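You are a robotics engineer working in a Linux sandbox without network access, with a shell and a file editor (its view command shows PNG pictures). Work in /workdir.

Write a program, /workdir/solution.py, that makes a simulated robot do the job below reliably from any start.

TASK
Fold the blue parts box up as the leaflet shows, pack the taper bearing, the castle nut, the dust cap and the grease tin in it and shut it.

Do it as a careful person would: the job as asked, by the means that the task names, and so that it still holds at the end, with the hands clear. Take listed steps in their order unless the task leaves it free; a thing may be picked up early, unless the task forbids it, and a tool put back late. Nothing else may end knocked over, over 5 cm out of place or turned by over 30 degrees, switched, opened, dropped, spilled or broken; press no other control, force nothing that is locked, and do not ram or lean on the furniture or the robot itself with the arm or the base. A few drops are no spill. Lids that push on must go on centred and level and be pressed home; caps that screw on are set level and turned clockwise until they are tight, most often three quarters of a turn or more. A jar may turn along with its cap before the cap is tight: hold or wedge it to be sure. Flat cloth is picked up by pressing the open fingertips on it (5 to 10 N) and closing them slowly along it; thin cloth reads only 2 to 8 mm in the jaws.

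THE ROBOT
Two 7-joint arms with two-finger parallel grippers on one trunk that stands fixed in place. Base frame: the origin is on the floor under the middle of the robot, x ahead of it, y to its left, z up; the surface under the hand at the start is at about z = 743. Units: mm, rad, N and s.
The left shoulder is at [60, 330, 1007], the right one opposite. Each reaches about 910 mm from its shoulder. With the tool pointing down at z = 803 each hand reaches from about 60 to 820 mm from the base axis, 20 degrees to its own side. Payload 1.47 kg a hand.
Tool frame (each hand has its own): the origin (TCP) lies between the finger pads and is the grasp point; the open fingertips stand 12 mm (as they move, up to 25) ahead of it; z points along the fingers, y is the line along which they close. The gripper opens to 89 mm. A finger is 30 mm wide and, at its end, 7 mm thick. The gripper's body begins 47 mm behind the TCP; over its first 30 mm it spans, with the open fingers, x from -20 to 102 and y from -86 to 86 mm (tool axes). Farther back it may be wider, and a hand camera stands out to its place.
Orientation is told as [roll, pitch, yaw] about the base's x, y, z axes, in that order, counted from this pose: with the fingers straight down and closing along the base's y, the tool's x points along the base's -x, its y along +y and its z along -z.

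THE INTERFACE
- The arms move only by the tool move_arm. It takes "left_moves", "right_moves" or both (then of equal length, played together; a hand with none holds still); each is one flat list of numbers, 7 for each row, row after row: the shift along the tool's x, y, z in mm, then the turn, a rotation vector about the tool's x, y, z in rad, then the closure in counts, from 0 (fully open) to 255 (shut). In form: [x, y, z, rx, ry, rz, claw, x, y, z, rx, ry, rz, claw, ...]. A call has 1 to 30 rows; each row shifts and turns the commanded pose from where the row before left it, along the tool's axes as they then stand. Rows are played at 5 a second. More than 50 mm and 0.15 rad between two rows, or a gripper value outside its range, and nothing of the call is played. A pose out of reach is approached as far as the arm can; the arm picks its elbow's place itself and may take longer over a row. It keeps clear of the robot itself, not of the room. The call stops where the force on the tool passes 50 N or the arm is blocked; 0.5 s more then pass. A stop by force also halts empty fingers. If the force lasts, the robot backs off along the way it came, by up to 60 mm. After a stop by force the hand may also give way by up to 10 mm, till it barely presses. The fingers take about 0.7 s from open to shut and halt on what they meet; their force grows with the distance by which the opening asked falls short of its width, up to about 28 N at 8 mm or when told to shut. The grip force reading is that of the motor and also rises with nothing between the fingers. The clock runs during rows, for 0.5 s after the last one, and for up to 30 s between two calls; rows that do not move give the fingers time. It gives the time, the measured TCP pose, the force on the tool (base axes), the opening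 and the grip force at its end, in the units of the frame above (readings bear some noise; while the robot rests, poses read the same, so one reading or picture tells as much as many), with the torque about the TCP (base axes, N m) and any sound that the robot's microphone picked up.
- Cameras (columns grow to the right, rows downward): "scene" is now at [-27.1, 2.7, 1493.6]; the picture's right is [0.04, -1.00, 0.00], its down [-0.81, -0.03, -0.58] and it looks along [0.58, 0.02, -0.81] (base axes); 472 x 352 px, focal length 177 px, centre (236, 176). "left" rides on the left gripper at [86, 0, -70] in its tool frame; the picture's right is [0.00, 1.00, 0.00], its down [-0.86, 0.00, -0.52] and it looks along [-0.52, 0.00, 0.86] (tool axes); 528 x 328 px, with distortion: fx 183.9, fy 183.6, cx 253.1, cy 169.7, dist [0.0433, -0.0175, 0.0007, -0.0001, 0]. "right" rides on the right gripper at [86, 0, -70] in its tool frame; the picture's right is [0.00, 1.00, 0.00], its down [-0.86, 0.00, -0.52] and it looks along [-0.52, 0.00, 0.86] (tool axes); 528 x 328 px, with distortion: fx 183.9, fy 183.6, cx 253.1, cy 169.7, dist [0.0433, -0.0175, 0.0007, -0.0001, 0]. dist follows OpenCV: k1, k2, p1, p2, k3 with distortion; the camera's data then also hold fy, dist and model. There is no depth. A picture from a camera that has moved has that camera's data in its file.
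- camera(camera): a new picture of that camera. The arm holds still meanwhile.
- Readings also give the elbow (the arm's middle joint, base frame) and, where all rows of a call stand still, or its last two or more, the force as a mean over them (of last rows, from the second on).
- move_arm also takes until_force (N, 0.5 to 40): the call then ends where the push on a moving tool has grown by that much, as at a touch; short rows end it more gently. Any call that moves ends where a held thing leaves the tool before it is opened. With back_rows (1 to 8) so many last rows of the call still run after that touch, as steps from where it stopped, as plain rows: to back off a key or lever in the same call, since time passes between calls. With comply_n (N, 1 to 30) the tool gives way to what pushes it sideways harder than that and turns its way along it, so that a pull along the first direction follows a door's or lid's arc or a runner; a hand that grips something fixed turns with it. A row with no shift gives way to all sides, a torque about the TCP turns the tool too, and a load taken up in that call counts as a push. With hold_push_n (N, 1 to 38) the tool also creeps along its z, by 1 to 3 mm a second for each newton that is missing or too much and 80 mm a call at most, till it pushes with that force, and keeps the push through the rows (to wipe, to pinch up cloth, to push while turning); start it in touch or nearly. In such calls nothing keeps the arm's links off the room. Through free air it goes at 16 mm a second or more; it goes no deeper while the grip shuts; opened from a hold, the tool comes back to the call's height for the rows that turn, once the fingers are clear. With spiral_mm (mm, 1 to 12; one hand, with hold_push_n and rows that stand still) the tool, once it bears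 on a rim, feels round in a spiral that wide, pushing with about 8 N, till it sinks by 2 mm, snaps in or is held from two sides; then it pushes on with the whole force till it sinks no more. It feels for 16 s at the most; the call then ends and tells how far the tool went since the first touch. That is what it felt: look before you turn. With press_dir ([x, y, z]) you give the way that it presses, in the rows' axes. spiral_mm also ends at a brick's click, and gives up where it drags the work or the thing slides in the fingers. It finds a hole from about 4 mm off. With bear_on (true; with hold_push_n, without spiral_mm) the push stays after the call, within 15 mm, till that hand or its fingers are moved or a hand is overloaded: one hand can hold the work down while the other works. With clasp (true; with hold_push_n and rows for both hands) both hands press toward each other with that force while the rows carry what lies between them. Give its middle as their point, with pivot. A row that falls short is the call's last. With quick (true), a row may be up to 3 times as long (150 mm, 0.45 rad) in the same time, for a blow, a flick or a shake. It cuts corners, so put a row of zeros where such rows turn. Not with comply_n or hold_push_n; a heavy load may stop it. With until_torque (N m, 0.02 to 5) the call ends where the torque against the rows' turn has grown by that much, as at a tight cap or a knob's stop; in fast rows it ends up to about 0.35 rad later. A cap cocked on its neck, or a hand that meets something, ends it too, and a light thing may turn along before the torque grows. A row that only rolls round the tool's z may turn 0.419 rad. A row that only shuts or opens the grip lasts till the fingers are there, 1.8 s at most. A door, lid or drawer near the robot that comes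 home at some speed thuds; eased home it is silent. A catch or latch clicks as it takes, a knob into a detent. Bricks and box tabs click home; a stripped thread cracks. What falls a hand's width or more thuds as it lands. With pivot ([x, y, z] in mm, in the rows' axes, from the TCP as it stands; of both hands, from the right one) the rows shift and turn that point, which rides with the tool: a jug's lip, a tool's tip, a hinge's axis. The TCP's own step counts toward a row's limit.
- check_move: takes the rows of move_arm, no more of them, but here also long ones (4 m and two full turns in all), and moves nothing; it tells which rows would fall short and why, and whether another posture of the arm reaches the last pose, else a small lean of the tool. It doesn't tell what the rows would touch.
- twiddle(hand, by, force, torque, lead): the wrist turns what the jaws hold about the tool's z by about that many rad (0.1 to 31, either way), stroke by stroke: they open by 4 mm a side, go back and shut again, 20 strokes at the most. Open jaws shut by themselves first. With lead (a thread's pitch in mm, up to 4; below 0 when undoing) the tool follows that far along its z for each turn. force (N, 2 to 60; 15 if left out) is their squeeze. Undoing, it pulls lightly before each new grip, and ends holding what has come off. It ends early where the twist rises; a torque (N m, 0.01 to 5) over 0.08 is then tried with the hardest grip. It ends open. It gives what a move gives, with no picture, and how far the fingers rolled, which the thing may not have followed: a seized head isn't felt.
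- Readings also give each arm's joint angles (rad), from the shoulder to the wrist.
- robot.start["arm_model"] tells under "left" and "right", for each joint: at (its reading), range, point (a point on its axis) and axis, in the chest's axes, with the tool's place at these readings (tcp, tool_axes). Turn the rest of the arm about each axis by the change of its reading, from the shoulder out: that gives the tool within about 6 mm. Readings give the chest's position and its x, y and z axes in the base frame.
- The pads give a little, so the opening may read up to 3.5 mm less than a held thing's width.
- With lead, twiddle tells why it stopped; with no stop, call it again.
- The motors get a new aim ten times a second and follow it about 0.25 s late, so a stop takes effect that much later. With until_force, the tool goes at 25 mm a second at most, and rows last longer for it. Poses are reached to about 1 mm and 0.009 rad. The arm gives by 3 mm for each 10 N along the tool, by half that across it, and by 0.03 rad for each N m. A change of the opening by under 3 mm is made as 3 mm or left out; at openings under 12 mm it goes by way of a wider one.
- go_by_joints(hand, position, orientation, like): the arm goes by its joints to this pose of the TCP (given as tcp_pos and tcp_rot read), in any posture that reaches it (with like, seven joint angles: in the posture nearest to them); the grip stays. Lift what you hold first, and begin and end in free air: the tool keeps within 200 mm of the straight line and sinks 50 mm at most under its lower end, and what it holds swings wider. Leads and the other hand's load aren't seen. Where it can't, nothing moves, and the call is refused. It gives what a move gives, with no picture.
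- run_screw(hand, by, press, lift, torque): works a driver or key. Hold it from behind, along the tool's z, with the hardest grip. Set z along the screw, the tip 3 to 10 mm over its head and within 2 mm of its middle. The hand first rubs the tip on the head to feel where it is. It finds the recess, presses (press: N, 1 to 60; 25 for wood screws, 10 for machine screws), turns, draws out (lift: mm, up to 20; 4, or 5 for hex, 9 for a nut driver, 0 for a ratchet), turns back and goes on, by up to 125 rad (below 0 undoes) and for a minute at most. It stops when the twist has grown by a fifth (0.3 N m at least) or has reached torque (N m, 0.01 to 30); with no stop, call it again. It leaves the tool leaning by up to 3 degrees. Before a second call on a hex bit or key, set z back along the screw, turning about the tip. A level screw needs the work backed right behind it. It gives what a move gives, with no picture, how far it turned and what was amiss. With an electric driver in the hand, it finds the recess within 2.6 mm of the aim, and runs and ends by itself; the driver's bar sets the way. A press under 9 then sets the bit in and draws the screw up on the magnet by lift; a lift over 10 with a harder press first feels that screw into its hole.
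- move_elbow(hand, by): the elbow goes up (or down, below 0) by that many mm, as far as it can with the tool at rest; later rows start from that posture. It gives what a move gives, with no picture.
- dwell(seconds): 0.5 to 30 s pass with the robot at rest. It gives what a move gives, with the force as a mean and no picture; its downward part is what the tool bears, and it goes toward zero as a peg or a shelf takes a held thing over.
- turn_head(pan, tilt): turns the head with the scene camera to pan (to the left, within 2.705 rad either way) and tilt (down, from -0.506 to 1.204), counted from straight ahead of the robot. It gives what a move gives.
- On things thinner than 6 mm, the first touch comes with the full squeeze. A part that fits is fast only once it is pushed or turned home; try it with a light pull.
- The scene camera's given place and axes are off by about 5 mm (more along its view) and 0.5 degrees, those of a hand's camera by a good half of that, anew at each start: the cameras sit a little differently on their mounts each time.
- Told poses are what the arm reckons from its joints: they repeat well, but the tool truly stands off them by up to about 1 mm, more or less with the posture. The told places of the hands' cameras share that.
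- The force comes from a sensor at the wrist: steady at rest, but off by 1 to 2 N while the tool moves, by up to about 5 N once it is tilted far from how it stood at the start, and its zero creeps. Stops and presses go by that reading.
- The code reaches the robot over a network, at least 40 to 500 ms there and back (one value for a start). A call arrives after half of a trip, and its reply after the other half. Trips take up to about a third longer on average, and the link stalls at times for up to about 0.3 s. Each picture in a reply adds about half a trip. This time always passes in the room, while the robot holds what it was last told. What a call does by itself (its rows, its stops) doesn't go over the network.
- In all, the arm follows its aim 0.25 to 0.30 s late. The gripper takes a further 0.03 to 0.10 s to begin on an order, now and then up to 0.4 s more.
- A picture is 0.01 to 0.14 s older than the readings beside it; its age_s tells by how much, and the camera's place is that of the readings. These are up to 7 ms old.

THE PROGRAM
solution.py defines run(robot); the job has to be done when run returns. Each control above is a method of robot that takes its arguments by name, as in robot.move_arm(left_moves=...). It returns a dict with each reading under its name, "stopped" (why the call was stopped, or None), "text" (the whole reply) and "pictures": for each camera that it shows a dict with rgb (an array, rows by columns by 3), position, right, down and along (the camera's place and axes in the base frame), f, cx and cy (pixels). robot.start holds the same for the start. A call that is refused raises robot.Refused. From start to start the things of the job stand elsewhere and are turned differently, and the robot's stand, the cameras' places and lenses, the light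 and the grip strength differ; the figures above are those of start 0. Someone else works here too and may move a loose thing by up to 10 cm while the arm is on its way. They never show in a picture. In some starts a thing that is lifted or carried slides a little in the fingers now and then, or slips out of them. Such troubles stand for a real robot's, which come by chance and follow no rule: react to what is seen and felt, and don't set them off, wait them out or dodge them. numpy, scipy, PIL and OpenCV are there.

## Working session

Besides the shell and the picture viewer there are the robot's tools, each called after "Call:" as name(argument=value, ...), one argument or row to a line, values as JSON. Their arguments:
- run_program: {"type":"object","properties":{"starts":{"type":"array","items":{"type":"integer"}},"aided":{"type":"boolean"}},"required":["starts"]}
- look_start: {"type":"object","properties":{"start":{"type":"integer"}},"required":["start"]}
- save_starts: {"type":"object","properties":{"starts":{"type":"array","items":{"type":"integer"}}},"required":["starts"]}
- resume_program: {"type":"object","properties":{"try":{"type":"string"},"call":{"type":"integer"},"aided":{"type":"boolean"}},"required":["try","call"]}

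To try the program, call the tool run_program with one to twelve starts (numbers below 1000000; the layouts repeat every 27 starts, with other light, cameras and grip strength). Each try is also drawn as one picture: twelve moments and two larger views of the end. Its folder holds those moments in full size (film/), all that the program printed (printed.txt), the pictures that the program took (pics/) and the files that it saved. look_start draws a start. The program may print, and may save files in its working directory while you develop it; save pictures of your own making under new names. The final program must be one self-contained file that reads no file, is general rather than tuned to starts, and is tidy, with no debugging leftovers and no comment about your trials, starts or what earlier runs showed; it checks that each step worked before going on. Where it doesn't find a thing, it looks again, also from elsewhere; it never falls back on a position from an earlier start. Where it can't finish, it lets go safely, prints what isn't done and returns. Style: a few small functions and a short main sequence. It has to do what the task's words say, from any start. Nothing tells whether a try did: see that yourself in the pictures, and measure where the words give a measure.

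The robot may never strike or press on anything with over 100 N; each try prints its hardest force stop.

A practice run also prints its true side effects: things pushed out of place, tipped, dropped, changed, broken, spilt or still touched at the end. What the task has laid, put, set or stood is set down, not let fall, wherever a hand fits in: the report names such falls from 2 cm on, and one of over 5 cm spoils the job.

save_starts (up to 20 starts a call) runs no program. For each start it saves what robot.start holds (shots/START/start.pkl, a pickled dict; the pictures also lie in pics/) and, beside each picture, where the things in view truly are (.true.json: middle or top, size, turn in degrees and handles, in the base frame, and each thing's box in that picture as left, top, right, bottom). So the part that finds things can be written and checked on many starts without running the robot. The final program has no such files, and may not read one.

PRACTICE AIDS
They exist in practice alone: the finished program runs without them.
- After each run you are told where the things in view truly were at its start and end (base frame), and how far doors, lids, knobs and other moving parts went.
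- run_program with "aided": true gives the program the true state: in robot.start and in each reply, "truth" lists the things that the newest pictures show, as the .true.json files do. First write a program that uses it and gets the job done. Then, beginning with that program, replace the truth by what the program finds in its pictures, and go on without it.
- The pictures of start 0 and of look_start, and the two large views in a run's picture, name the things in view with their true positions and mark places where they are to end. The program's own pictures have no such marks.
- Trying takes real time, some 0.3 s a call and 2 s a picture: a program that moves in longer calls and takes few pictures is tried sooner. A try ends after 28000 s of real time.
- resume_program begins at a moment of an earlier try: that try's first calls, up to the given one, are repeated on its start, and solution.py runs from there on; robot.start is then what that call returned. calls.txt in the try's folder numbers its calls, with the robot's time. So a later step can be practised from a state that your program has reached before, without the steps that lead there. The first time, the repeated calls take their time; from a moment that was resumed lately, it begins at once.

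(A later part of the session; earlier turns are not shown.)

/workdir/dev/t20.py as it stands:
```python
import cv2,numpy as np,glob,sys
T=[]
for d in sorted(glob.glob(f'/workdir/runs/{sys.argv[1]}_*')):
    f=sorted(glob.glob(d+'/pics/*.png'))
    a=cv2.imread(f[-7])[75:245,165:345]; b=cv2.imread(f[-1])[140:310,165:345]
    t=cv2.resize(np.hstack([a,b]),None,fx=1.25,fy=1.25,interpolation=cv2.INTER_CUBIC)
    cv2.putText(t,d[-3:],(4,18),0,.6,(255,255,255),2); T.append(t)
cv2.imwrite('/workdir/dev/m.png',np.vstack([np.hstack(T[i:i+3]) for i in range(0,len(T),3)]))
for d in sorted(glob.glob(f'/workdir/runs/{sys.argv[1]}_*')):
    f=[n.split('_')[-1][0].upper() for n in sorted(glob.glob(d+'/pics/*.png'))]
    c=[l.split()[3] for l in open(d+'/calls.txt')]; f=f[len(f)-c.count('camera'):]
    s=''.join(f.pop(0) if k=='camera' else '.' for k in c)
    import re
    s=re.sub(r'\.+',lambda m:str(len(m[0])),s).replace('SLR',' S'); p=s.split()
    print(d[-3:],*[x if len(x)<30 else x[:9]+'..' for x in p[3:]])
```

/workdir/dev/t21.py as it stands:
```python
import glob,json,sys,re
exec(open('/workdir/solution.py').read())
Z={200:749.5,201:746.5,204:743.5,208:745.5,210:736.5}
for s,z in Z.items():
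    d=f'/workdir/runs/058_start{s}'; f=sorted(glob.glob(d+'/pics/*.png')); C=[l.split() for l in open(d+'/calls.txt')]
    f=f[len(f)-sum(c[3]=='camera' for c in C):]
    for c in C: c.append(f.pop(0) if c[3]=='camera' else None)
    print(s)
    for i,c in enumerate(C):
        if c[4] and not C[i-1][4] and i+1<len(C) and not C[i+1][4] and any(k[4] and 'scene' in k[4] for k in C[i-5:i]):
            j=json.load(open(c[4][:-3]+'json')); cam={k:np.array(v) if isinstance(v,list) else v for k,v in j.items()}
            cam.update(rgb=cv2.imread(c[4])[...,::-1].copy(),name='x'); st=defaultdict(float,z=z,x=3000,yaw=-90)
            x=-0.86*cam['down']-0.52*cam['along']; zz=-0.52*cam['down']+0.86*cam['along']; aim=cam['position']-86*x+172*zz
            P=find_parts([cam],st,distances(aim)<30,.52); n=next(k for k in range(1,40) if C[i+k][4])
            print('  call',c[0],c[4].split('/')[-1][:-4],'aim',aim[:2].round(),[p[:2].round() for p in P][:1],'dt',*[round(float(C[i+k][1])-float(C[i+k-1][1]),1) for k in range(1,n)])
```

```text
truly, at the start (base frame, mm): blue parts box middle [450.0, -141.0, 751.0], turned -78.0 degrees; taper bearing middle [521.0, 229.0, 758.0], turned -34.0 degrees; blue parts box inside top [451.0, -141.0, 753.0], turned -78.0 degrees; castle nut middle [402.0, 100.0, 759.0], turned -23.0 degrees; dust cap middle [330.0, -363.0, 759.0], turned -2.0 degrees; grease tin middle [510.0, -358.0, 759.0], turned 27.0 degrees; blue parts box right front ear middle [384.0, -287.0, 751.0], turned to -0.0 degrees (shut 90.0, open 0.0); blue parts box right side middle [477.0, -267.0, 751.0], turned to 0.0 degrees (shut 90.0, open 0.0); blue parts box left back ear middle [513.0, 3.0, 751.0], turned to 0.0 degrees (shut 90.0, open 0.0); blue parts box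 left side middle [422.0, -16.0, 751.0], turned to 0.0 degrees (shut 90.0, open 0.0); blue parts box right back ear middle [568.0, -246.0, 751.0], turned to 0.0 degrees (shut 90.0, open 0.0); blue parts box front wall middle [359.0, -161.0, 751.0], turned to -0.0 degrees (shut 90.0, open 0.0); blue parts box wall top middle [334.0, -167.0, 751.0], turned to -0.0 degrees (shut 90.0, open 0.0); blue parts box inner wall middle [311.0, -172.0, 751.0], turned to 0.0 degrees (shut 90.0, open 0.0); blue parts box left lid wing middle [604.0, 13.0, 751.0], turned to 0.0 degrees (shut 90.0, open 0.0); blue parts box left front ear middle [329.0, -37.0, 751.0], turned to -0.0 degrees (shut 90.0, open 0.0)
truly, at the end (base frame, mm): blue parts box inside top [449.0, -116.0, 753.0], turned -101.0 degrees; blue parts box right side middle [428.0, -221.0, 773.0], turned to 90.1 degrees (shut 90.0, open 0.0); blue parts box right lid wing middle [434.0, -217.0, 776.0], turned to 91.7 degrees (shut 90.0, open 0.0); blue parts box left side middle [467.0, -12.0, 773.0], turned to 90.4 degrees (shut 90.0, open 0.0); blue parts box left lid wing middle [471.0, -18.0, 776.0], turned to 95.0 degrees (shut 90.0, open 0.0); blue parts box wall top middle [380.0, -103.0, 794.0], turned to 89.7 degrees (shut 90.0, open 0.0); blue parts box lid middle [455.0, -117.0, 792.0], turned to 94.5 degrees (shut 90.0, open 0.0); blue parts box inner wall middle [384.0, -104.0, 773.0], turned to 89.3 degrees (shut 90.0, open 0.0); blue parts box front wall middle [377.0, -103.0, 773.0], turned to 89.3 degrees (shut 90.0, open 0.0); blue parts box back wall middle [519.0, -129.0, 773.0], turned to 87.2 degrees (shut 90.0, open 0.0); leaflet middle [798.0, 195.0, 883.0], turned -80.0 degrees
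truly, parts that move: blue parts box right front ear turns from 90 (shut) to 0 (open) degrees: -0 at the start, -74.6 to 143 on the way, 89.5 at the end; blue parts box right side turns from 90 (shut) to 0 (open) degrees: 0 at the start, 0 to 159.4 on the way, 90.1 at the end; blue parts box left back ear turns from 90 (shut) to 0 (open) degrees: 0 at the start, -74.5 to 145.8 on the way, 89.4 at the end; blue parts box left side turns from 90 (shut) to 0 (open) degrees: 0 at the start, 0 to 159.4 on the way, 90.4 at the end; blue parts box right back ear turns from 90 (shut) to 0 (open) degrees: 0 at the start, -74.6 to 143.1 on the way, 89.4 at the end; blue parts box front wall turns from 90 (shut) to 0 (open) degrees: -0 at the start, -0 to 90.6 on the way, 89.3 at the end; blue parts box wall top turns from 90 (shut) to 0 (open) degrees: -0 at the start, -0 to 98 on the way, 89.7 at the end; blue parts box inner wall turns from 90 (shut) to 0 (open) degrees: 0 at the start, 0 to 108.7 on the way, 89.3 at the end
The box is folded, packed and shut.

start 216: the program ran to its end; ended at 980 s after 478 calls; force stops 0; side effects: none; picture: runs/059_start216/film.png
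truly, at the start (base frame, mm): blue parts box middle [503.0, 15.0, 751.0], turned -67.0 degrees; taper bearing middle [446.0, 280.0, 757.0], turned 170.0 degrees; blue parts box inside top [505.0, 16.0, 752.0], turned -67.0 degrees; castle nut middle [623.0, 305.0, 758.0], turned -115.0 degrees; dust cap middle [452.0, -230.0, 759.0], turned -72.0 degrees; grease tin middle [609.0, -180.0, 758.0], turned 7.0 degrees; blue parts box right front ear middle [466.0, -140.0, 751.0], turned to -0.0 degrees (shut 90.0, open 0.0); blue parts box front wall middle [418.0, -22.0, 751.0], turned to -0.0 degrees (shut 90.0, open 0.0); blue parts box wall top middle [395.0, -32.0, 751.0], turned to -0.0 degrees (shut 90.0, open 0.0); blue parts box inner wall middle [372.0, -42.0, 751.0], turned to 0.0 degrees (shut 90.0, open 0.0); blue parts box right side middle [554.0, -103.0, 751.0], turned to 0.0 degrees (shut 90.0, open 0.0); blue parts box left back ear middle [538.0, 169.0, 751.0], turned to 0.0 degrees (shut 90.0, open 0.0); blue parts box left side middle [453.0, 133.0, 751.0], turned to 0.0 degrees (shut 90.0, open 0.0); blue parts box left lid wing middle [626.0, 196.0, 751.0], turned to 0.0 degrees (shut 90.0, open 0.0); blue parts box left front ear middle [365.0, 95.0, 751.0], turned to -0.0 degrees (shut 90.0, open 0.0); blue parts box right back ear middle [639.0, -66.0, 751.0], turned to 0.0 degrees (shut 90.0, open 0.0)
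truly, at the end (base frame, mm): blue parts box inside top [468.0, 1.0, 752.0], turned -93.0 degrees; blue parts box right side middle [461.0, -106.0, 772.0], turned to 90.4 degrees (shut 90.0, open 0.0); blue parts box right lid wing middle [466.0, -100.0, 776.0], turned to 95.4 degrees (shut 90.0, open 0.0); blue parts box left side middle [472.0, 107.0, 772.0], turned to 90.4 degrees (shut 90.0, open 0.0); blue parts box left lid wing middle [476.0, 101.0, 776.0], turned to 94.9 degrees (shut 90.0, open 0.0); blue parts box wall top middle [398.0, 4.0, 794.0], turned to 87.4 degrees (shut 90.0, open 0.0); blue parts box lid middle [473.0, 0.0, 792.0], turned to 94.3 degrees (shut 90.0, open 0.0); blue parts box inner wall middle [402.0, 4.0, 773.0], turned to 91.7 degrees (shut 90.0, open 0.0); blue parts box front wall middle [395.0, 4.0, 772.0], turned to 89.3 degrees (shut 90.0, open 0.0); blue parts box back wall middle [539.0, -3.0, 772.0], turned to 87.2 degrees (shut 90.0, open 0.0); leaflet middle [771.0, 453.0, 882.0], turned -90.0 degrees
truly, parts that move: blue parts box right front ear turns from 90 (shut) to 0 (open) degrees: -0 at the start, -74.4 to 141.8 on the way, 89.6 at the end; blue parts box front wall turns from 90 (shut) to 0 (open) degrees: -0 at the start, -0 to 90.6 on the way, 89.3 at the end; blue parts box wall top turns from 90 (shut) to 0 (open) degrees: -0 at the start, -0 to 98 on the way, 87.4 at the end; blue parts box inner wall turns from 90 (shut) to 0 (open) degrees: 0 at the start, 0 to 109 on the way, 91.7 at the end; blue parts box right side turns from 90 (shut) to 0 (open) degrees: 0 at the start, 0 to 159.3 on the way, 90.4 at the end; blue parts box left back ear turns from 90 (shut) to 0 (open) degrees: 0 at the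 start, -74.9 to 146.4 on the way, 89.4 at the end; blue parts box left side turns from 90 (shut) to 0 (open) degrees: 0 at the start, 0 to 159.5 on the way, 90.4 at the end; blue parts box left lid wing turns from 90 (shut) to 0 (open) degrees: 0 at the start, -0.3 to 163.6 on the way, 94.9 at the end
The box is folded, packed and shut.

start 217: the program ran to its end; ended at 1032 s after 491 calls; force stops 0; side effects: none; picture: runs/059_start217/film.png
truly, at the start (base frame, mm): blue parts box middle [558.0, 178.0, 733.0], turned -79.0 degrees; taper bearing middle [534.0, 422.0, 740.0], turned -64.0 degrees; blue parts box inside top [560.0, 178.0, 735.0], turned -79.0 degrees; castle nut middle [640.0, 377.0, 741.0], turned -16.0 degrees; dust cap middle [652.0, -98.0, 741.0], turned -64.0 degrees; grease tin middle [760.0, -42.0, 741.0], turned 175.0 degrees; blue parts box left front ear middle [441.0, 286.0, 733.0], turned to -0.0 degrees (shut 90.0, open 0.0); blue parts box left side middle [534.0, 304.0, 733.0], turned to 0.0 degrees (shut 90.0, open 0.0); blue parts box front wall middle [466.0, 161.0, 733.0], turned to -0.0 degrees (shut 90.0, open 0.0); blue parts box wall top middle [442.0, 156.0, 733.0], turned to -0.0 degrees (shut 90.0, open 0.0); blue parts box left back ear middle [626.0, 321.0, 733.0], turned to 0.0 degrees (shut 90.0, open 0.0); blue parts box inner wall middle [418.0, 152.0, 733.0], turned to 0.0 degrees (shut 90.0, open 0.0); blue parts box back wall middle [650.0, 195.0, 733.0], turned to -0.0 degrees (shut 90.0, open 0.0); blue parts box left lid wing middle [717.0, 328.0, 733.0], turned to 0.0 degrees (shut 90.0, open 0.0); blue parts box right front ear middle [488.0, 35.0, 733.0], turned to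 -0.0 degrees (shut 90.0, open 0.0); blue parts box right side middle [581.0, 52.0, 733.0], turned to 0.0 degrees (shut 90.0, open 0.0)
truly, at the end (base frame, mm): blue parts box inside top [525.0, 7.0, 735.0], turned -90.0 degrees; blue parts box right side middle [523.0, -100.0, 755.0], turned to 89.5 degrees (shut 90.0, open 0.0); blue parts box right lid wing middle [528.0, -93.0, 758.0], turned to 97.2 degrees (shut 90.0, open 0.0); blue parts box left side middle [523.0, 113.0, 755.0], turned to 89.9 degrees (shut 90.0, open 0.0); blue parts box left lid wing middle [528.0, 107.0, 758.0], turned to 96.7 degrees (shut 90.0, open 0.0); blue parts box wall top middle [454.0, 7.0, 776.0], turned to 88.3 degrees (shut 90.0, open 0.0); blue parts box lid middle [530.0, 7.0, 774.0], turned to 94.6 degrees (shut 90.0, open 0.0); blue parts box inner wall middle [458.0, 7.0, 755.0], turned to 90.8 degrees (shut 90.0, open 0.0); blue parts box front wall middle [451.0, 7.0, 755.0], turned to 89.3 degrees (shut 90.0, open 0.0); blue parts box back wall middle [596.0, 7.0, 755.0], turned to 87.2 degrees (shut 90.0, open 0.0)
truly, parts that move: blue parts box left front ear turns from 90 (shut) to 0 (open) degrees: -0 at the start, -75.5 to 144.8 on the way, 89.5 at the end; blue parts box left side turns from 90 (shut) to 0 (open) degrees: 0 at the start, 0 to 159.7 on the way, 89.9 at the end; blue parts box front wall turns from 90 (shut) to 0 (open) degrees: -0 at the start, -0 to 90.6 on the way, 89.3 at the end; blue parts box wall top turns from 90 (shut) to 0 (open) degrees: -0 at the start, -0 to 97.9 on the way, 88.3 at the end; blue parts box left back ear turns from 90 (shut) to 0 (open) degrees: 0 at the start, -75.4 to 143.9 on the way, 89.3 at the end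; blue parts box inner wall turns from 90 (shut) to 0 (open) degrees: 0 at the start, 0 to 108.4 on the way, 90.8 at the end; blue parts box back wall turns from 90 (shut) to 0 (open) degrees: -0 at the start, -0.8 to 90.6 on the way, 87.2 at the end; blue parts box left lid wing turns from 90 (shut) to 0 (open) degrees: 0 at the start, -0.1 to 165.6 on the way, 96.7 at the end
The box is folded, packed and shut.

start 218: the program ran to its end; ended at 991 s after 491 calls; force stops 0; side effects: none; picture: runs/059_start218/film.png
truly, at the start (base frame, mm): blue parts box middle [585.0, -35.0, 733.0], turned -129.0 degrees; taper bearing middle [653.0, 172.0, 740.0], turned -28.0 degrees; blue parts box inside top [587.0, -36.0, 735.0], turned -129.0 degrees; castle nut middle [631.0, 254.0, 741.0], turned -111.0 degrees; dust cap middle [686.0, -326.0, 741.0], turned 88.0 degrees; grease tin middle [498.0, -248.0, 741.0], turned 50.0 degrees; blue parts box right side middle [505.0, -135.0, 733.0], turned to 0.0 degrees (shut 90.0, open 0.0); blue parts box right front ear middle [431.0, -74.0, 733.0], turned to -0.0 degrees (shut 90.0, open 0.0); blue parts box inner wall middle [475.0, 55.0, 733.0], turned to 0.0 degrees (shut 90.0, open 0.0); blue parts box right back ear middle [576.0, -193.0, 733.0], turned to 0.0 degrees (shut 90.0, open 0.0); blue parts box wall top middle [494.0, 39.0, 733.0], turned to -0.0 degrees (shut 90.0, open 0.0); blue parts box left front ear middle [592.0, 124.0, 733.0], turned to -0.0 degrees (shut 90.0, open 0.0); blue parts box front wall middle [513.0, 24.0, 733.0], turned to -0.0 degrees (shut 90.0, open 0.0); blue parts box right lid wing middle [654.0, -243.0, 733.0], turned to 0.0 degrees (shut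 90.0, open 0.0); blue parts box back wall middle [658.0, -94.0, 733.0], turned to -0.0 degrees (shut 90.0, open 0.0); blue parts box left side middle [666.0, 64.0, 733.0], turned to 0.0 degrees (shut 90.0, open 0.0)
truly, at the end (base frame, mm): blue parts box inside top [475.0, -15.0, 735.0], turned -94.0 degrees; blue parts box left side middle [480.0, 92.0, 755.0], turned to 89.6 degrees (shut 90.0, open 0.0); blue parts box right side middle [466.0, -121.0, 755.0], turned to 90.6 degrees (shut 90.0, open 0.0); blue parts box left lid wing middle [485.0, 87.0, 758.0], turned to 90.3 degrees (shut 90.0, open 0.0); blue parts box right lid wing middle [472.0, -116.0, 758.0], turned to 95.0 degrees (shut 90.0, open 0.0); blue parts box wall top middle [405.0, -10.0, 777.0], turned to 87.6 degrees (shut 90.0, open 0.0); blue parts box lid middle [480.0, -15.0, 774.0], turned to 94.6 degrees (shut 90.0, open 0.0); blue parts box inner wall middle [409.0, -11.0, 756.0], turned to 91.5 degrees (shut 90.0, open 0.0); blue parts box front wall middle [402.0, -10.0, 755.0], turned to 89.3 degrees (shut 90.0, open 0.0); blue parts box back wall middle [546.0, -20.0, 755.0], turned to 87.2 degrees (shut 90.0, open 0.0)
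truly, parts that move: blue parts box right side turns from 90 (shut) to 0 (open) degrees: 0 at the start, 0 to 159.5 on the way, 90.6 at the end; blue parts box right front ear turns from 90 (shut) to 0 (open) degrees: -0 at the start, -75 to 140.9 on the way, 89.6 at the end; blue parts box inner wall turns from 90 (shut) to 0 (open) degrees: 0 at the start, 0 to 108.8 on the way, 91.5 at the end; blue parts box right back ear turns from 90 (shut) to 0 (open) degrees: 0 at the start, -75 to 150.3 on the way, 89.4 at the end; blue parts box wall top turns from 90 (shut) to 0 (open) degrees: -0 at the start, -0 to 98.1 on the way, 87.6 at the end; blue parts box left front ear turns from 90 (shut) to 0 (open) degrees: -0 at the start, -75.6 to 143.1 on the way, 89.5 at the end; blue parts box front wall turns from 90 (shut) to 0 (open) degrees: -0 at the start, -0 to 90.6 on the way, 89.3 at the end; blue parts box right lid wing turns from 90 (shut) to 0 (open) degrees: 0 at the start, -0.4 to 163.8 on the way, 95 at the end
The box is folded, packed and shut.

start 219: the program ran to its end; ended at 1091 s after 463 calls; force stops 0; side effects: none; picture: runs/059_start219/film.png
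truly, at the start (base frame, mm): blue parts box middle [556.0, -136.0, 735.0], turned -91.0 degrees; taper bearing middle [646.0, 78.0, 741.0], turned -157.0 degrees; blue parts box inside top [558.0, -136.0, 736.0], turned -91.0 degrees; castle nut middle [415.0, 32.0, 742.0], turned -165.0 degrees; dust cap middle [403.0, -350.0, 743.0], turned 156.0 degrees; grease tin middle [575.0, -400.0, 742.0], turned 164.0 degrees; blue parts box right front ear middle [460.0, -263.0, 735.0], turned to -0.0 degrees (shut 90.0, open 0.0); blue parts box left front ear middle [462.0, -7.0, 735.0], turned to -0.0 degrees (shut 90.0, open 0.0); blue parts box right side middle [555.0, -264.0, 735.0], turned to 0.0 degrees (shut 90.0, open 0.0); blue parts box left side middle [558.0, -8.0, 735.0], turned to 0.0 degrees (shut 90.0, open 0.0); blue parts box front wall middle [463.0, -135.0, 735.0], turned to -0.0 degrees (shut 90.0, open 0.0); blue parts box wall top middle [438.0, -135.0, 735.0], turned to -0.0 degrees (shut 90.0, open 0.0); blue parts box inner wall middle [414.0, -134.0, 735.0], turned to 0.0 degrees (shut 90.0, open 0.0); blue parts box right back ear middle [648.0, -265.0, 735.0], turned to 0.0 degrees (shut 90.0, open 0.0); blue parts box left back ear middle [650.0, -9.0, 735.0], turned to 0.0 degrees (shut 90.0, open 0.0); blue parts box back wall middle [650.0, -137.0, 735.0], turned to -0.0 degrees (shut 90.0, open 0.0)
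truly, at the end (base frame, mm): blue parts box inside top [480.0, 0.0, 736.0], turned -93.0 degrees; blue parts box right side middle [473.0, -106.0, 756.0], turned to 90.2 degrees (shut 90.0, open 0.0); blue parts box left side middle [483.0, 107.0, 756.0], turned to 90.1 degrees (shut 90.0, open 0.0); blue parts box left lid wing middle [487.0, 100.0, 760.0], turned to 95.8 degrees (shut 90.0, open 0.0); blue parts box right lid wing middle [478.0, -100.0, 760.0], turned to 96.1 degrees (shut 90.0, open 0.0); blue parts box wall top middle [409.0, 3.0, 778.0], turned to 87.3 degrees (shut 90.0, open 0.0); blue parts box lid middle [485.0, 0.0, 776.0], turned to 94.6 degrees (shut 90.0, open 0.0); blue parts box inner wall middle [413.0, 3.0, 757.0], turned to 91.7 degrees (shut 90.0, open 0.0); blue parts box front wall middle [406.0, 4.0, 756.0], turned to 89.3 degrees (shut 90.0, open 0.0); blue parts box back wall middle [551.0, -3.0, 756.0], turned to 87.2 degrees (shut 90.0, open 0.0)
truly, parts that move: blue parts box right front ear turns from 90 (shut) to 0 (open) degrees: -0 at the start, -74.6 to 143.1 on the way, 89.5 at the end; blue parts box left front ear turns from 90 (shut) to 0 (open) degrees: -0 at the start, -74.6 to 143.7 on the way, 89.5 at the end; blue parts box right side turns from 90 (shut) to 0 (open) degrees: 0 at the start, 0 to 159.4 on the way, 90.2 at the end; blue parts box left side turns from 90 (shut) to 0 (open) degrees: 0 at the start, 0 to 159.4 on the way, 90.1 at the end; blue parts box front wall turns from 90 (shut) to 0 (open) degrees: -0 at the start, -0 to 90.6 on the way, 89.3 at the end; blue parts box wall top turns from 90 (shut) to 0 (open) degrees: -0 at the start, -0 to 98 on the way, 87.3 at the end; blue parts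 box inner wall turns from 90 (shut) to 0 (open) degrees: 0 at the start, 0 to 109 on the way, 91.7 at the end; blue parts box right back ear turns from 90 (shut) to 0 (open) degrees: 0 at the start, -74.6 to 148.2 on the way, 89.4 at the end
The box is folded, packed and shut.

start 220: the program ran to its end; ended at 993 s after 478 calls; force stops 0; side effects: none; picture: runs/059_start220/film.png
truly, at the start (base frame, mm): blue parts box middle [573.0, 79.0, 743.0], turned -104.0 degrees; taper bearing middle [611.0, 325.0, 749.0], turned -111.0 degrees; blue parts box inside top [575.0, 79.0, 744.0], turned -104.0 degrees; castle nut middle [392.0, 250.0, 750.0], turned -77.0 degrees; dust cap middle [465.0, -143.0, 750.0], turned 50.0 degrees; grease tin middle [758.0, -242.0, 750.0], turned 136.0 degrees; blue parts box left front ear middle [512.0, 226.0, 743.0], turned to -0.0 degrees (shut 90.0, open 0.0); blue parts box left side middle [604.0, 204.0, 743.0], turned to 0.0 degrees (shut 90.0, open 0.0); blue parts box wall top middle [459.0, 108.0, 743.0], turned to -0.0 degrees (shut 90.0, open 0.0); blue parts box inner wall middle [435.0, 114.0, 743.0], turned to 0.0 degrees (shut 90.0, open 0.0); blue parts box front wall middle [483.0, 102.0, 743.0], turned to -0.0 degrees (shut 90.0, open 0.0); blue parts box left back ear middle [694.0, 181.0, 743.0], turned to 0.0 degrees (shut 90.0, open 0.0); blue parts box right front ear middle [450.0, -22.0, 743.0], turned to -0.0 degrees (shut 90.0, open 0.0); blue parts box right side middle [542.0, -45.0, 743.0], turned to 0.0 degrees (shut 90.0, open 0.0); blue parts box back wall middle [664.0, 57.0, 743.0], turned to -0.0 degrees (shut 90.0, open 0.0); blue parts box right back ear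 middle [632.0, -67.0, 743.0], turned to 0.0 degrees (shut 90.0, open 0.0)
truly, at the end (base frame, mm): blue parts box left lid wing middle [483.0, 101.0, 768.0], turned to 93.4 degrees (shut 90.0, open 0.0); blue parts box left side middle [478.0, 107.0, 764.0], turned to 89.7 degrees (shut 90.0, open 0.0); blue parts box right side middle [462.0, -105.0, 764.0], turned to 90.4 degrees (shut 90.0, open 0.0); blue parts box right lid wing middle [467.0, -100.0, 768.0], turned to 96.4 degrees (shut 90.0, open 0.0); blue parts box lid middle [477.0, 0.0, 784.0], turned to 94.0 degrees (shut 90.0, open 0.0); blue parts box wall top middle [402.0, 6.0, 786.0], turned to 87.5 degrees (shut 90.0, open 0.0); blue parts box lid flap middle [410.0, 5.0, 766.0], turned to 85.5 degrees (shut 90.0, open 0.0); blue parts box inner wall middle [406.0, 6.0, 765.0], turned to 91.5 degrees (shut 90.0, open 0.0); blue parts box front wall middle [399.0, 6.0, 764.0], turned to 89.3 degrees (shut 90.0, open 0.0); blue parts box back wall middle [543.0, -5.0, 764.0], turned to 87.1 degrees (shut 90.0, open 0.0)
truly, parts that move: blue parts box left front ear turns from 90 (shut) to 0 (open) degrees: -0 at the start, -75.4 to 144.7 on the way, 89.5 at the end; blue parts box left side turns from 90 (shut) to 0 (open) degrees: 0 at the start, 0 to 159.6 on the way, 89.7 at the end; blue parts box wall top turns from 90 (shut) to 0 (open) degrees: -0 at the start, -0 to 97.9 on the way, 87.5 at the end; blue parts box inner wall turns from 90 (shut) to 0 (open) degrees: 0 at the start, 0 to 108.5 on the way, 91.5 at the end; blue parts box front wall turns from 90 (shut) to 0 (open) degrees: -0 at the start, -0 to 90.6 on the way, 89.3 at the end; blue parts box left back ear turns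 from 90 (shut) to 0 (open) degrees: 0 at the start, -75.3 to 142.5 on the way, 89.3 at the end; blue parts box right front ear turns from 90 (shut) to 0 (open) degrees: -0 at the start, -75.3 to 143 on the way, 89.6 at the end; blue parts box right side turns from 90 (shut) to 0 (open) degrees: 0 at the start, 0 to 159.6 on the way, 90.4 at the end
The box is folded, packed and shut.

start 221: the program ran to its end; ended at 1368 s after 546 calls; force stops 0; side effects: none; picture: runs/059_start221/film.png
truly, at the start (base frame, mm): blue parts box middle [549.0, 29.0, 740.0], turned 116.0 degrees; taper bearing middle [475.0, 227.0, 746.0], turned 130.0 degrees; blue parts box inside top [548.0, 29.0, 741.0], turned 116.0 degrees; castle nut middle [397.0, 179.0, 747.0], turned -57.0 degrees; dust cap middle [635.0, -215.0, 748.0], turned 58.0 degrees; grease tin middle [749.0, -175.0, 747.0], turned 129.0 degrees; blue parts box left lid wing middle [437.0, -158.0, 740.0], turned to 0.0 degrees (shut 90.0, open 0.0); blue parts box left back ear middle [523.0, -126.0, 740.0], turned to 0.0 degrees (shut 90.0, open 0.0); blue parts box lid middle [387.0, -51.0, 740.0], turned to -0.0 degrees (shut 90.0, open 0.0); blue parts box lid flap middle [312.0, -88.0, 740.0], turned to -0.0 degrees (shut 90.0, open 0.0); blue parts box right side middle [492.0, 144.0, 740.0], turned to 0.0 degrees (shut 90.0, open 0.0); blue parts box right back ear middle [409.0, 103.0, 740.0], turned to 0.0 degrees (shut 90.0, open 0.0); blue parts box back wall middle [466.0, -12.0, 740.0], turned to -0.0 degrees (shut 90.0, open 0.0); blue parts box right front ear middle [578.0, 186.0, 740.0], turned to 0.0 degrees (shut 90.0, open 0.0); blue parts box left side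 middle [606.0, -85.0, 740.0], turned to 0.0 degrees (shut 90.0, open 0.0); blue parts box right lid wing middle [332.0, 54.0, 740.0], turned to 0.0 degrees (shut 90.0, open 0.0)
truly, at the end (base frame, mm): blue parts box inside top [483.0, -1.0, 741.0], turned -91.0 degrees; blue parts box right side middle [481.0, -108.0, 761.0], turned to 90.0 degrees (shut 90.0, open 0.0); blue parts box right lid wing middle [486.0, -102.0, 765.0], turned to 96.5 degrees (shut 90.0, open 0.0); blue parts box left side middle [483.0, 105.0, 761.0], turned to 90.1 degrees (shut 90.0, open 0.0); blue parts box left lid wing middle [487.0, 99.0, 765.0], turned to 95.4 degrees (shut 90.0, open 0.0); blue parts box wall top middle [413.0, -1.0, 783.0], turned to 86.8 degrees (shut 90.0, open 0.0); blue parts box lid middle [489.0, -1.0, 781.0], turned to 94.4 degrees (shut 90.0, open 0.0); blue parts box inner wall middle [417.0, -1.0, 762.0], turned to 92.2 degrees (shut 90.0, open 0.0); blue parts box front wall middle [410.0, -1.0, 761.0], turned to 89.3 degrees (shut 90.0, open 0.0); blue parts box back wall middle [554.0, -2.0, 761.0], turned to 87.2 degrees (shut 90.0, open 0.0); leaflet middle [763.0, 421.0, 871.0], turned -78.0 degrees
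truly, parts that move: blue parts box left lid wing turns from 90 (shut) to 0 (open) degrees: 0 at the start, -0.1 to 163.5 on the way, 95.4 at the end; blue parts box left back ear turns from 90 (shut) to 0 (open) degrees: 0 at the start, -76 to 146.7 on the way, 89.4 at the end; blue parts box lid turns from 90 (shut) to 0 (open) degrees: -0 at the start, -0.1 to 94.4 on the way, 94.4 at the end; blue parts box lid flap turns from 90 (shut) to 0 (open) degrees: -0 at the start, -1.7 to 97.8 on the way, 85.1 at the end; blue parts box right side turns from 90 (shut) to 0 (open) degrees: 0 at the start, 0 to 159.8 on the way, 90 at the end; blue parts box right back ear turns from 90 (shut) to 0 (open) degrees: 0 at the start, -75.8 to 146.7 on the way, 89.4 at the end; blue parts box back wall turns from 90 (shut) to 0 (open) degrees: -0 at the start, -0.8 to 90.6 on the way, 87.2 at the end; blue parts box right front ear turns from 90 (shut) to 0 (open) degrees: 0 at the start, -75.8 to 143.3 on the way, 89.5 at the end
The box is folded, packed and shut.

start 222: the program ran to its end; ended at 1117 s after 465 calls; force stops 0; side effects: none; picture: runs/059_start222/film.png
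truly, at the start (base frame, mm): blue parts box middle [552.0, 0.0, 742.0], turned -93.0 degrees; taper bearing middle [421.0, 198.0, 748.0], turned -180.0 degrees; blue parts box inside top [554.0, 0.0, 743.0], turned -93.0 degrees; castle nut middle [563.0, 228.0, 749.0], turned -102.0 degrees; dust cap middle [440.0, -204.0, 750.0], turned 78.0 degrees; grease tin middle [543.0, -240.0, 749.0], turned 5.0 degrees; blue parts box right front ear middle [450.0, -123.0, 742.0], turned to -0.0 degrees (shut 90.0, open 0.0); blue parts box right side middle [545.0, -128.0, 742.0], turned to 0.0 degrees (shut 90.0, open 0.0); blue parts box wall top middle [434.0, 6.0, 742.0], turned to -0.0 degrees (shut 90.0, open 0.0); blue parts box inner wall middle [409.0, 8.0, 742.0], turned to 0.0 degrees (shut 90.0, open 0.0); blue parts box front wall middle [459.0, 5.0, 742.0], turned to -0.0 degrees (shut 90.0, open 0.0); blue parts box left front ear middle [463.0, 133.0, 742.0], turned to -0.0 degrees (shut 90.0, open 0.0); blue parts box right back ear middle [638.0, -132.0, 742.0], turned to 0.0 degrees (shut 90.0, open 0.0); blue parts box left side middle [558.0, 128.0, 742.0], turned to 0.0 degrees (shut 90.0, open 0.0); blue parts box back wall middle [645.0, -4.0, 742.0], turned to -0.0 degrees (shut 90.0, open 0.0); blue parts box right lid wing middle [730.0, -127.0, 742.0], turned to 0.0 degrees (shut 90.0, open 0.0)
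truly, at the end (base frame, mm): blue parts box inside top [484.0, 0.0, 743.0], turned -90.0 degrees; blue parts box right lid wing middle [487.0, -101.0, 767.0], turned to 93.7 degrees (shut 90.0, open 0.0); blue parts box right side middle [482.0, -107.0, 764.0], turned to 90.4 degrees (shut 90.0, open 0.0); blue parts box left side middle [484.0, 106.0, 764.0], turned to 90.0 degrees (shut 90.0, open 0.0); blue parts box left lid wing middle [488.0, 100.0, 767.0], turned to 94.2 degrees (shut 90.0, open 0.0); blue parts box wall top middle [414.0, 0.0, 785.0], turned to 87.8 degrees (shut 90.0, open 0.0); blue parts box lid middle [490.0, -1.0, 783.0], turned to 94.1 degrees (shut 90.0, open 0.0); blue parts box lid flap middle [423.0, 0.0, 765.0], turned to 85.4 degrees (shut 90.0, open 0.0); blue parts box inner wall middle [418.0, 0.0, 764.0], turned to 91.3 degrees (shut 90.0, open 0.0); blue parts box front wall middle [411.0, 0.0, 764.0], turned to 89.3 degrees (shut 90.0, open 0.0); blue parts box back wall middle [555.0, -1.0, 764.0], turned to 87.1 degrees (shut 90.0, open 0.0); leaflet middle [792.0, 380.0, 873.0], turned -70.0 degrees
truly, parts that move: blue parts box right front ear turns from 90 (shut) to 0 (open) degrees: -0 at the start, -74.3 to 143.9 on the way, 89.6 at the end; blue parts box right side turns from 90 (shut) to 0 (open) degrees: 0 at the start, 0 to 159.3 on the way, 90.4 at the end; blue parts box wall top turns from 90 (shut) to 0 (open) degrees: -0 at the start, -0 to 98.4 on the way, 87.8 at the end; blue parts box inner wall turns from 90 (shut) to 0 (open) degrees: 0 at the start, 0 to 108.8 on the way, 91.3 at the end; blue parts box front wall turns from 90 (shut) to 0 (open) degrees: -0 at the start, -0 to 90.6 on the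 way, 89.3 at the end; blue parts box left front ear turns from 90 (shut) to 0 (open) degrees: -0 at the start, -75.3 to 143.6 on the way, 89.5 at the end; blue parts box right back ear turns from 90 (shut) to 0 (open) degrees: 0 at the start, -74.3 to 147.5 on the way, 89.4 at the end; blue parts box left side turns from 90 (shut) to 0 (open) degrees: 0 at the start, 0 to 159.6 on the way, 90 at the end
The box is folded, packed and shut.

start 223: the program ran to its end; ended at 906 s after 433 calls; force stops 0; side effects: none; picture: runs/059_start223/film.png
truly, at the start (base frame, mm): blue parts box middle [494.0, -93.0, 735.0], turned -110.0 degrees; taper bearing middle [693.0, 131.0, 742.0], turned 129.0 degrees; blue parts box inside top [495.0, -94.0, 737.0], turned -110.0 degrees; castle nut middle [550.0, 182.0, 743.0], turned -177.0 degrees; dust cap middle [474.0, -337.0, 743.0], turned 166.0 degrees; grease tin middle [640.0, -393.0, 743.0], turned -177.0 degrees; blue parts box right back ear middle [537.0, -245.0, 735.0], turned to 0.0 degrees (shut 90.0, open 0.0); blue parts box right side middle [450.0, -214.0, 735.0], turned to 0.0 degrees (shut 90.0, open 0.0); blue parts box right lid wing middle [627.0, -266.0, 735.0], turned to 0.0 degrees (shut 90.0, open 0.0); blue parts box left front ear middle [447.0, 60.0, 735.0], turned to -0.0 degrees (shut 90.0, open 0.0); blue parts box right front ear middle [361.0, -181.0, 735.0], turned to -0.0 degrees (shut 90.0, open 0.0); blue parts box back wall middle [581.0, -125.0, 735.0], turned to -0.0 degrees (shut 90.0, open 0.0); blue parts box left side middle [537.0, 28.0, 735.0], turned to 0.0 degrees (shut 90.0, open 0.0); blue parts box lid middle [664.0, -154.0, 735.0], turned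 to 0.0 degrees (shut 90.0, open 0.0); blue parts box front wall middle [406.0, -61.0, 735.0], turned to -0.0 degrees (shut 90.0, open 0.0); blue parts box inner wall middle [360.0, -45.0, 735.0], turned to 0.0 degrees (shut 90.0, open 0.0)
truly, at the end (base frame, mm): blue parts box inside top [455.0, -49.0, 737.0], turned -95.0 degrees; blue parts box left side middle [462.0, 57.0, 757.0], turned to 90.2 degrees (shut 90.0, open 0.0); blue parts box right side middle [444.0, -155.0, 757.0], turned to 90.5 degrees (shut 90.0, open 0.0); blue parts box right lid wing middle [449.0, -150.0, 760.0], turned to 93.5 degrees (shut 90.0, open 0.0); blue parts box left lid wing middle [466.0, 50.0, 760.0], turned to 95.8 degrees (shut 90.0, open 0.0); blue parts box wall top middle [385.0, -43.0, 779.0], turned to 87.7 degrees (shut 90.0, open 0.0); blue parts box lid middle [460.0, -50.0, 776.0], turned to 94.7 degrees (shut 90.0, open 0.0); blue parts box inner wall middle [388.0, -44.0, 758.0], turned to 91.4 degrees (shut 90.0, open 0.0); blue parts box front wall middle [381.0, -43.0, 757.0], turned to 89.3 degrees (shut 90.0, open 0.0); blue parts box back wall middle [525.0, -55.0, 757.0], turned to 87.2 degrees (shut 90.0, open 0.0)
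truly, parts that move: blue parts box right back ear turns from 90 (shut) to 0 (open) degrees: 0 at the start, -74.6 to 145.7 on the way, 89.4 at the end; blue parts box right side turns from 90 (shut) to 0 (open) degrees: 0 at the start, 0 to 159.4 on the way, 90.5 at the end; blue parts box right lid wing turns from 90 (shut) to 0 (open) degrees: 0 at the start, -0.7 to 160.9 on the way, 93.5 at the end; blue parts box left front ear turns from 90 (shut) to 0 (open) degrees: -0 at the start, -75.6 to 144.9 on the way, 89.5 at the end; blue parts box right front ear turns from 90 (shut) to 0 (open) degrees: -0 at the start, -74.7 to 142.9 on the way, 89.6 at the end; blue parts box back wall turns from 90 (shut) to 0 (open) degrees: -0 at the start, -0.9 to 90.6 on the way, 87.2 at the end; blue parts box left side turns from 90 (shut) to 0 (open) degrees: 0 at the start, 0 to 159.7 on the way, 90.2 at the end; blue parts box lid turns from 90 (shut) to 0 (open) degrees: 0 at the start, 0 to 94.7 on the way, 94.7 at the end
The box is folded, packed and shut.
```

```bash
cd /workdir; python3 dev/t20.py 059 | sed 's/S1[LR]7LR5LRLR4/ok/g; s/S1R7LR5LRLR5LR6LR13LR/ok+shut/; s/S6L1L1L5R../fold/'
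```

```text
212 S4 S1R11 S10 S10 S10 fold ok ok ok ok+shut
213 S4 S1L11 S1L11 S10 S10 fold ok ok ok ok+shut
214 S4 S1R11 S1L11 S10 S10 S10 fold ok ok ok ok+shut
215 S4 S1L11 S1R11 S10 S10 fold ok ok ok ok+shut
216 S4 S1R11 S1L11 S1R11 S10 S10 fold ok S1L8 ok ok ok+shut
217 S4 S1L11 S1R11 S1R11 S10 S10 fold S1L8 ok ok ok S1R8 ok+shut
218 S4 S1R11 S1L11 S1R11 S10 S10 S10 S10 fold ok ok ok ok+shut
219 S4 S2L11 S1L8 S1L11 S10 S10 fold ok ok ok ok+shut
220 S4 S1R11 S1R11 S10 S10 fold ok S1L8 S1L11 ok ok ok+shut
221 S4 S1L11 S1L8 S1L11 S1R11 S1R11 S10 S10 S10 S10 S10 S10 fold ok ok ok ok+shut
222 S4 S1L11 S1R11 S1L11 S10 S10 fold ok ok ok ok+shut
223 S4 S1L11 S10 S10 fold ok ok ok ok+shut
```

View /workdir/dev/m.png

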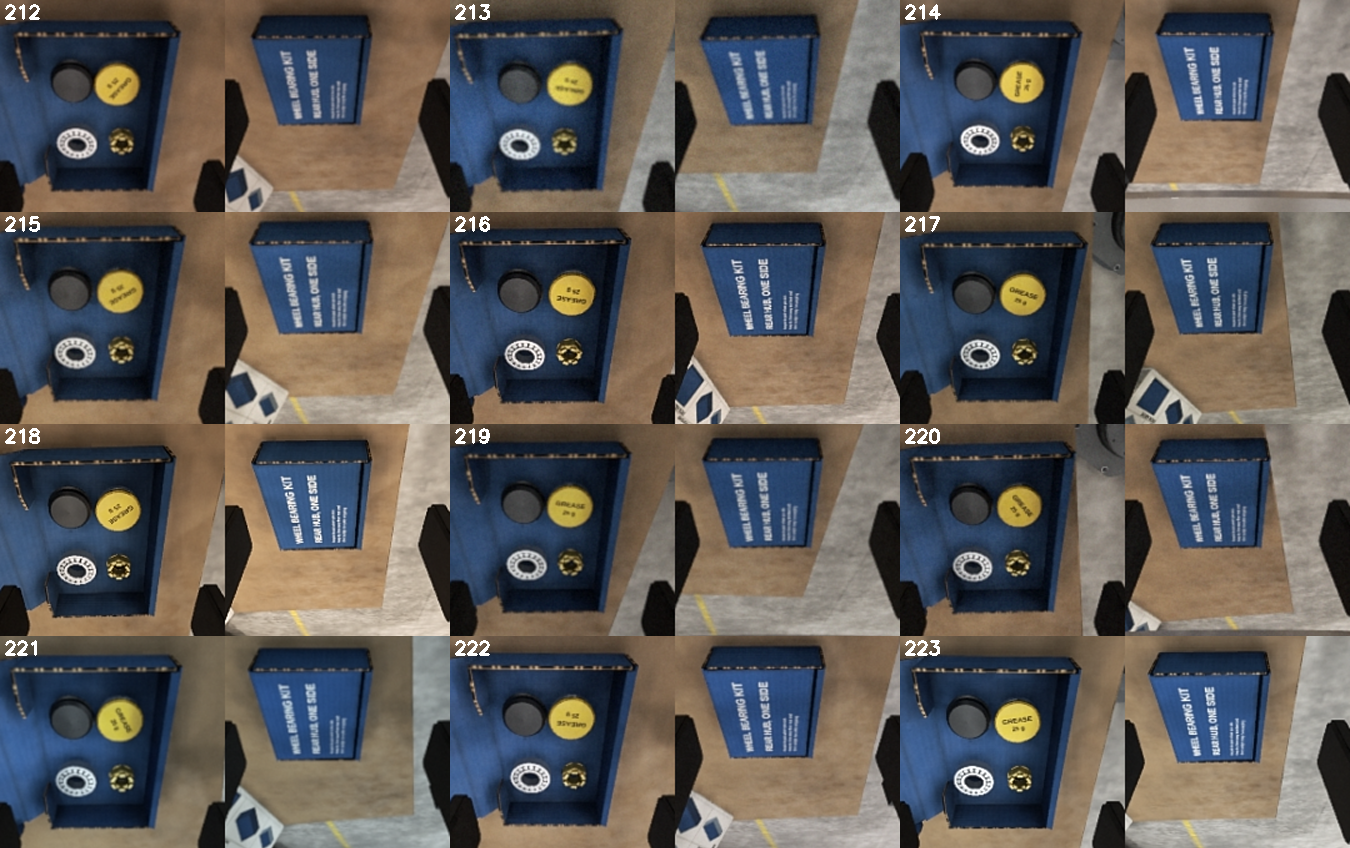

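```bash
cd /workdir; sed -i 's/^Z=.*/Z={216:749.5,217:731.5,219:733.5,220:741.5,221:738.5}/; s/058_start/059_start/' dev/t21.py; python3 dev/t21.py | awk '/^[0-9]/{print;next} {n=split($0,a,"dt "); k=split(a[2],b," "); if(k==8||p){print a[1]} p=(k==8)}'
```

```text
216
  call 363 409_left aim [549. 303.] [array([550., 301.])] 
  call 376 422_left aim [544. 378.] [array([545., 376.])] 
217
  call 336 382_left aim [538. 421.] [array([534., 419.])] 
  call 349 395_left aim [541. 419.] [array([536., 416.])] 
  call 430 479_right aim [ 565. -244.] [array([ 555., -244.])] 
  call 443 492_right aim [ 532. -307.] [array([ 522., -309.])] 
219
  call 50 064_left aim [647.  80.] [array([644.,  75.])] 
  call 63 080_left aim [586. 146.] [array([582., 142.])] 
220
  call 347 393_left aim [392. 252.] [array([395., 249.])] 
  call 360 406_left aim [394. 154.] [array([399., 151.])] 
221
  call 49 063_left aim [474. 226.] [array([474., 228.])] 
  call 62 079_left aim [474. 228.] [array([473., 230.])] 
```

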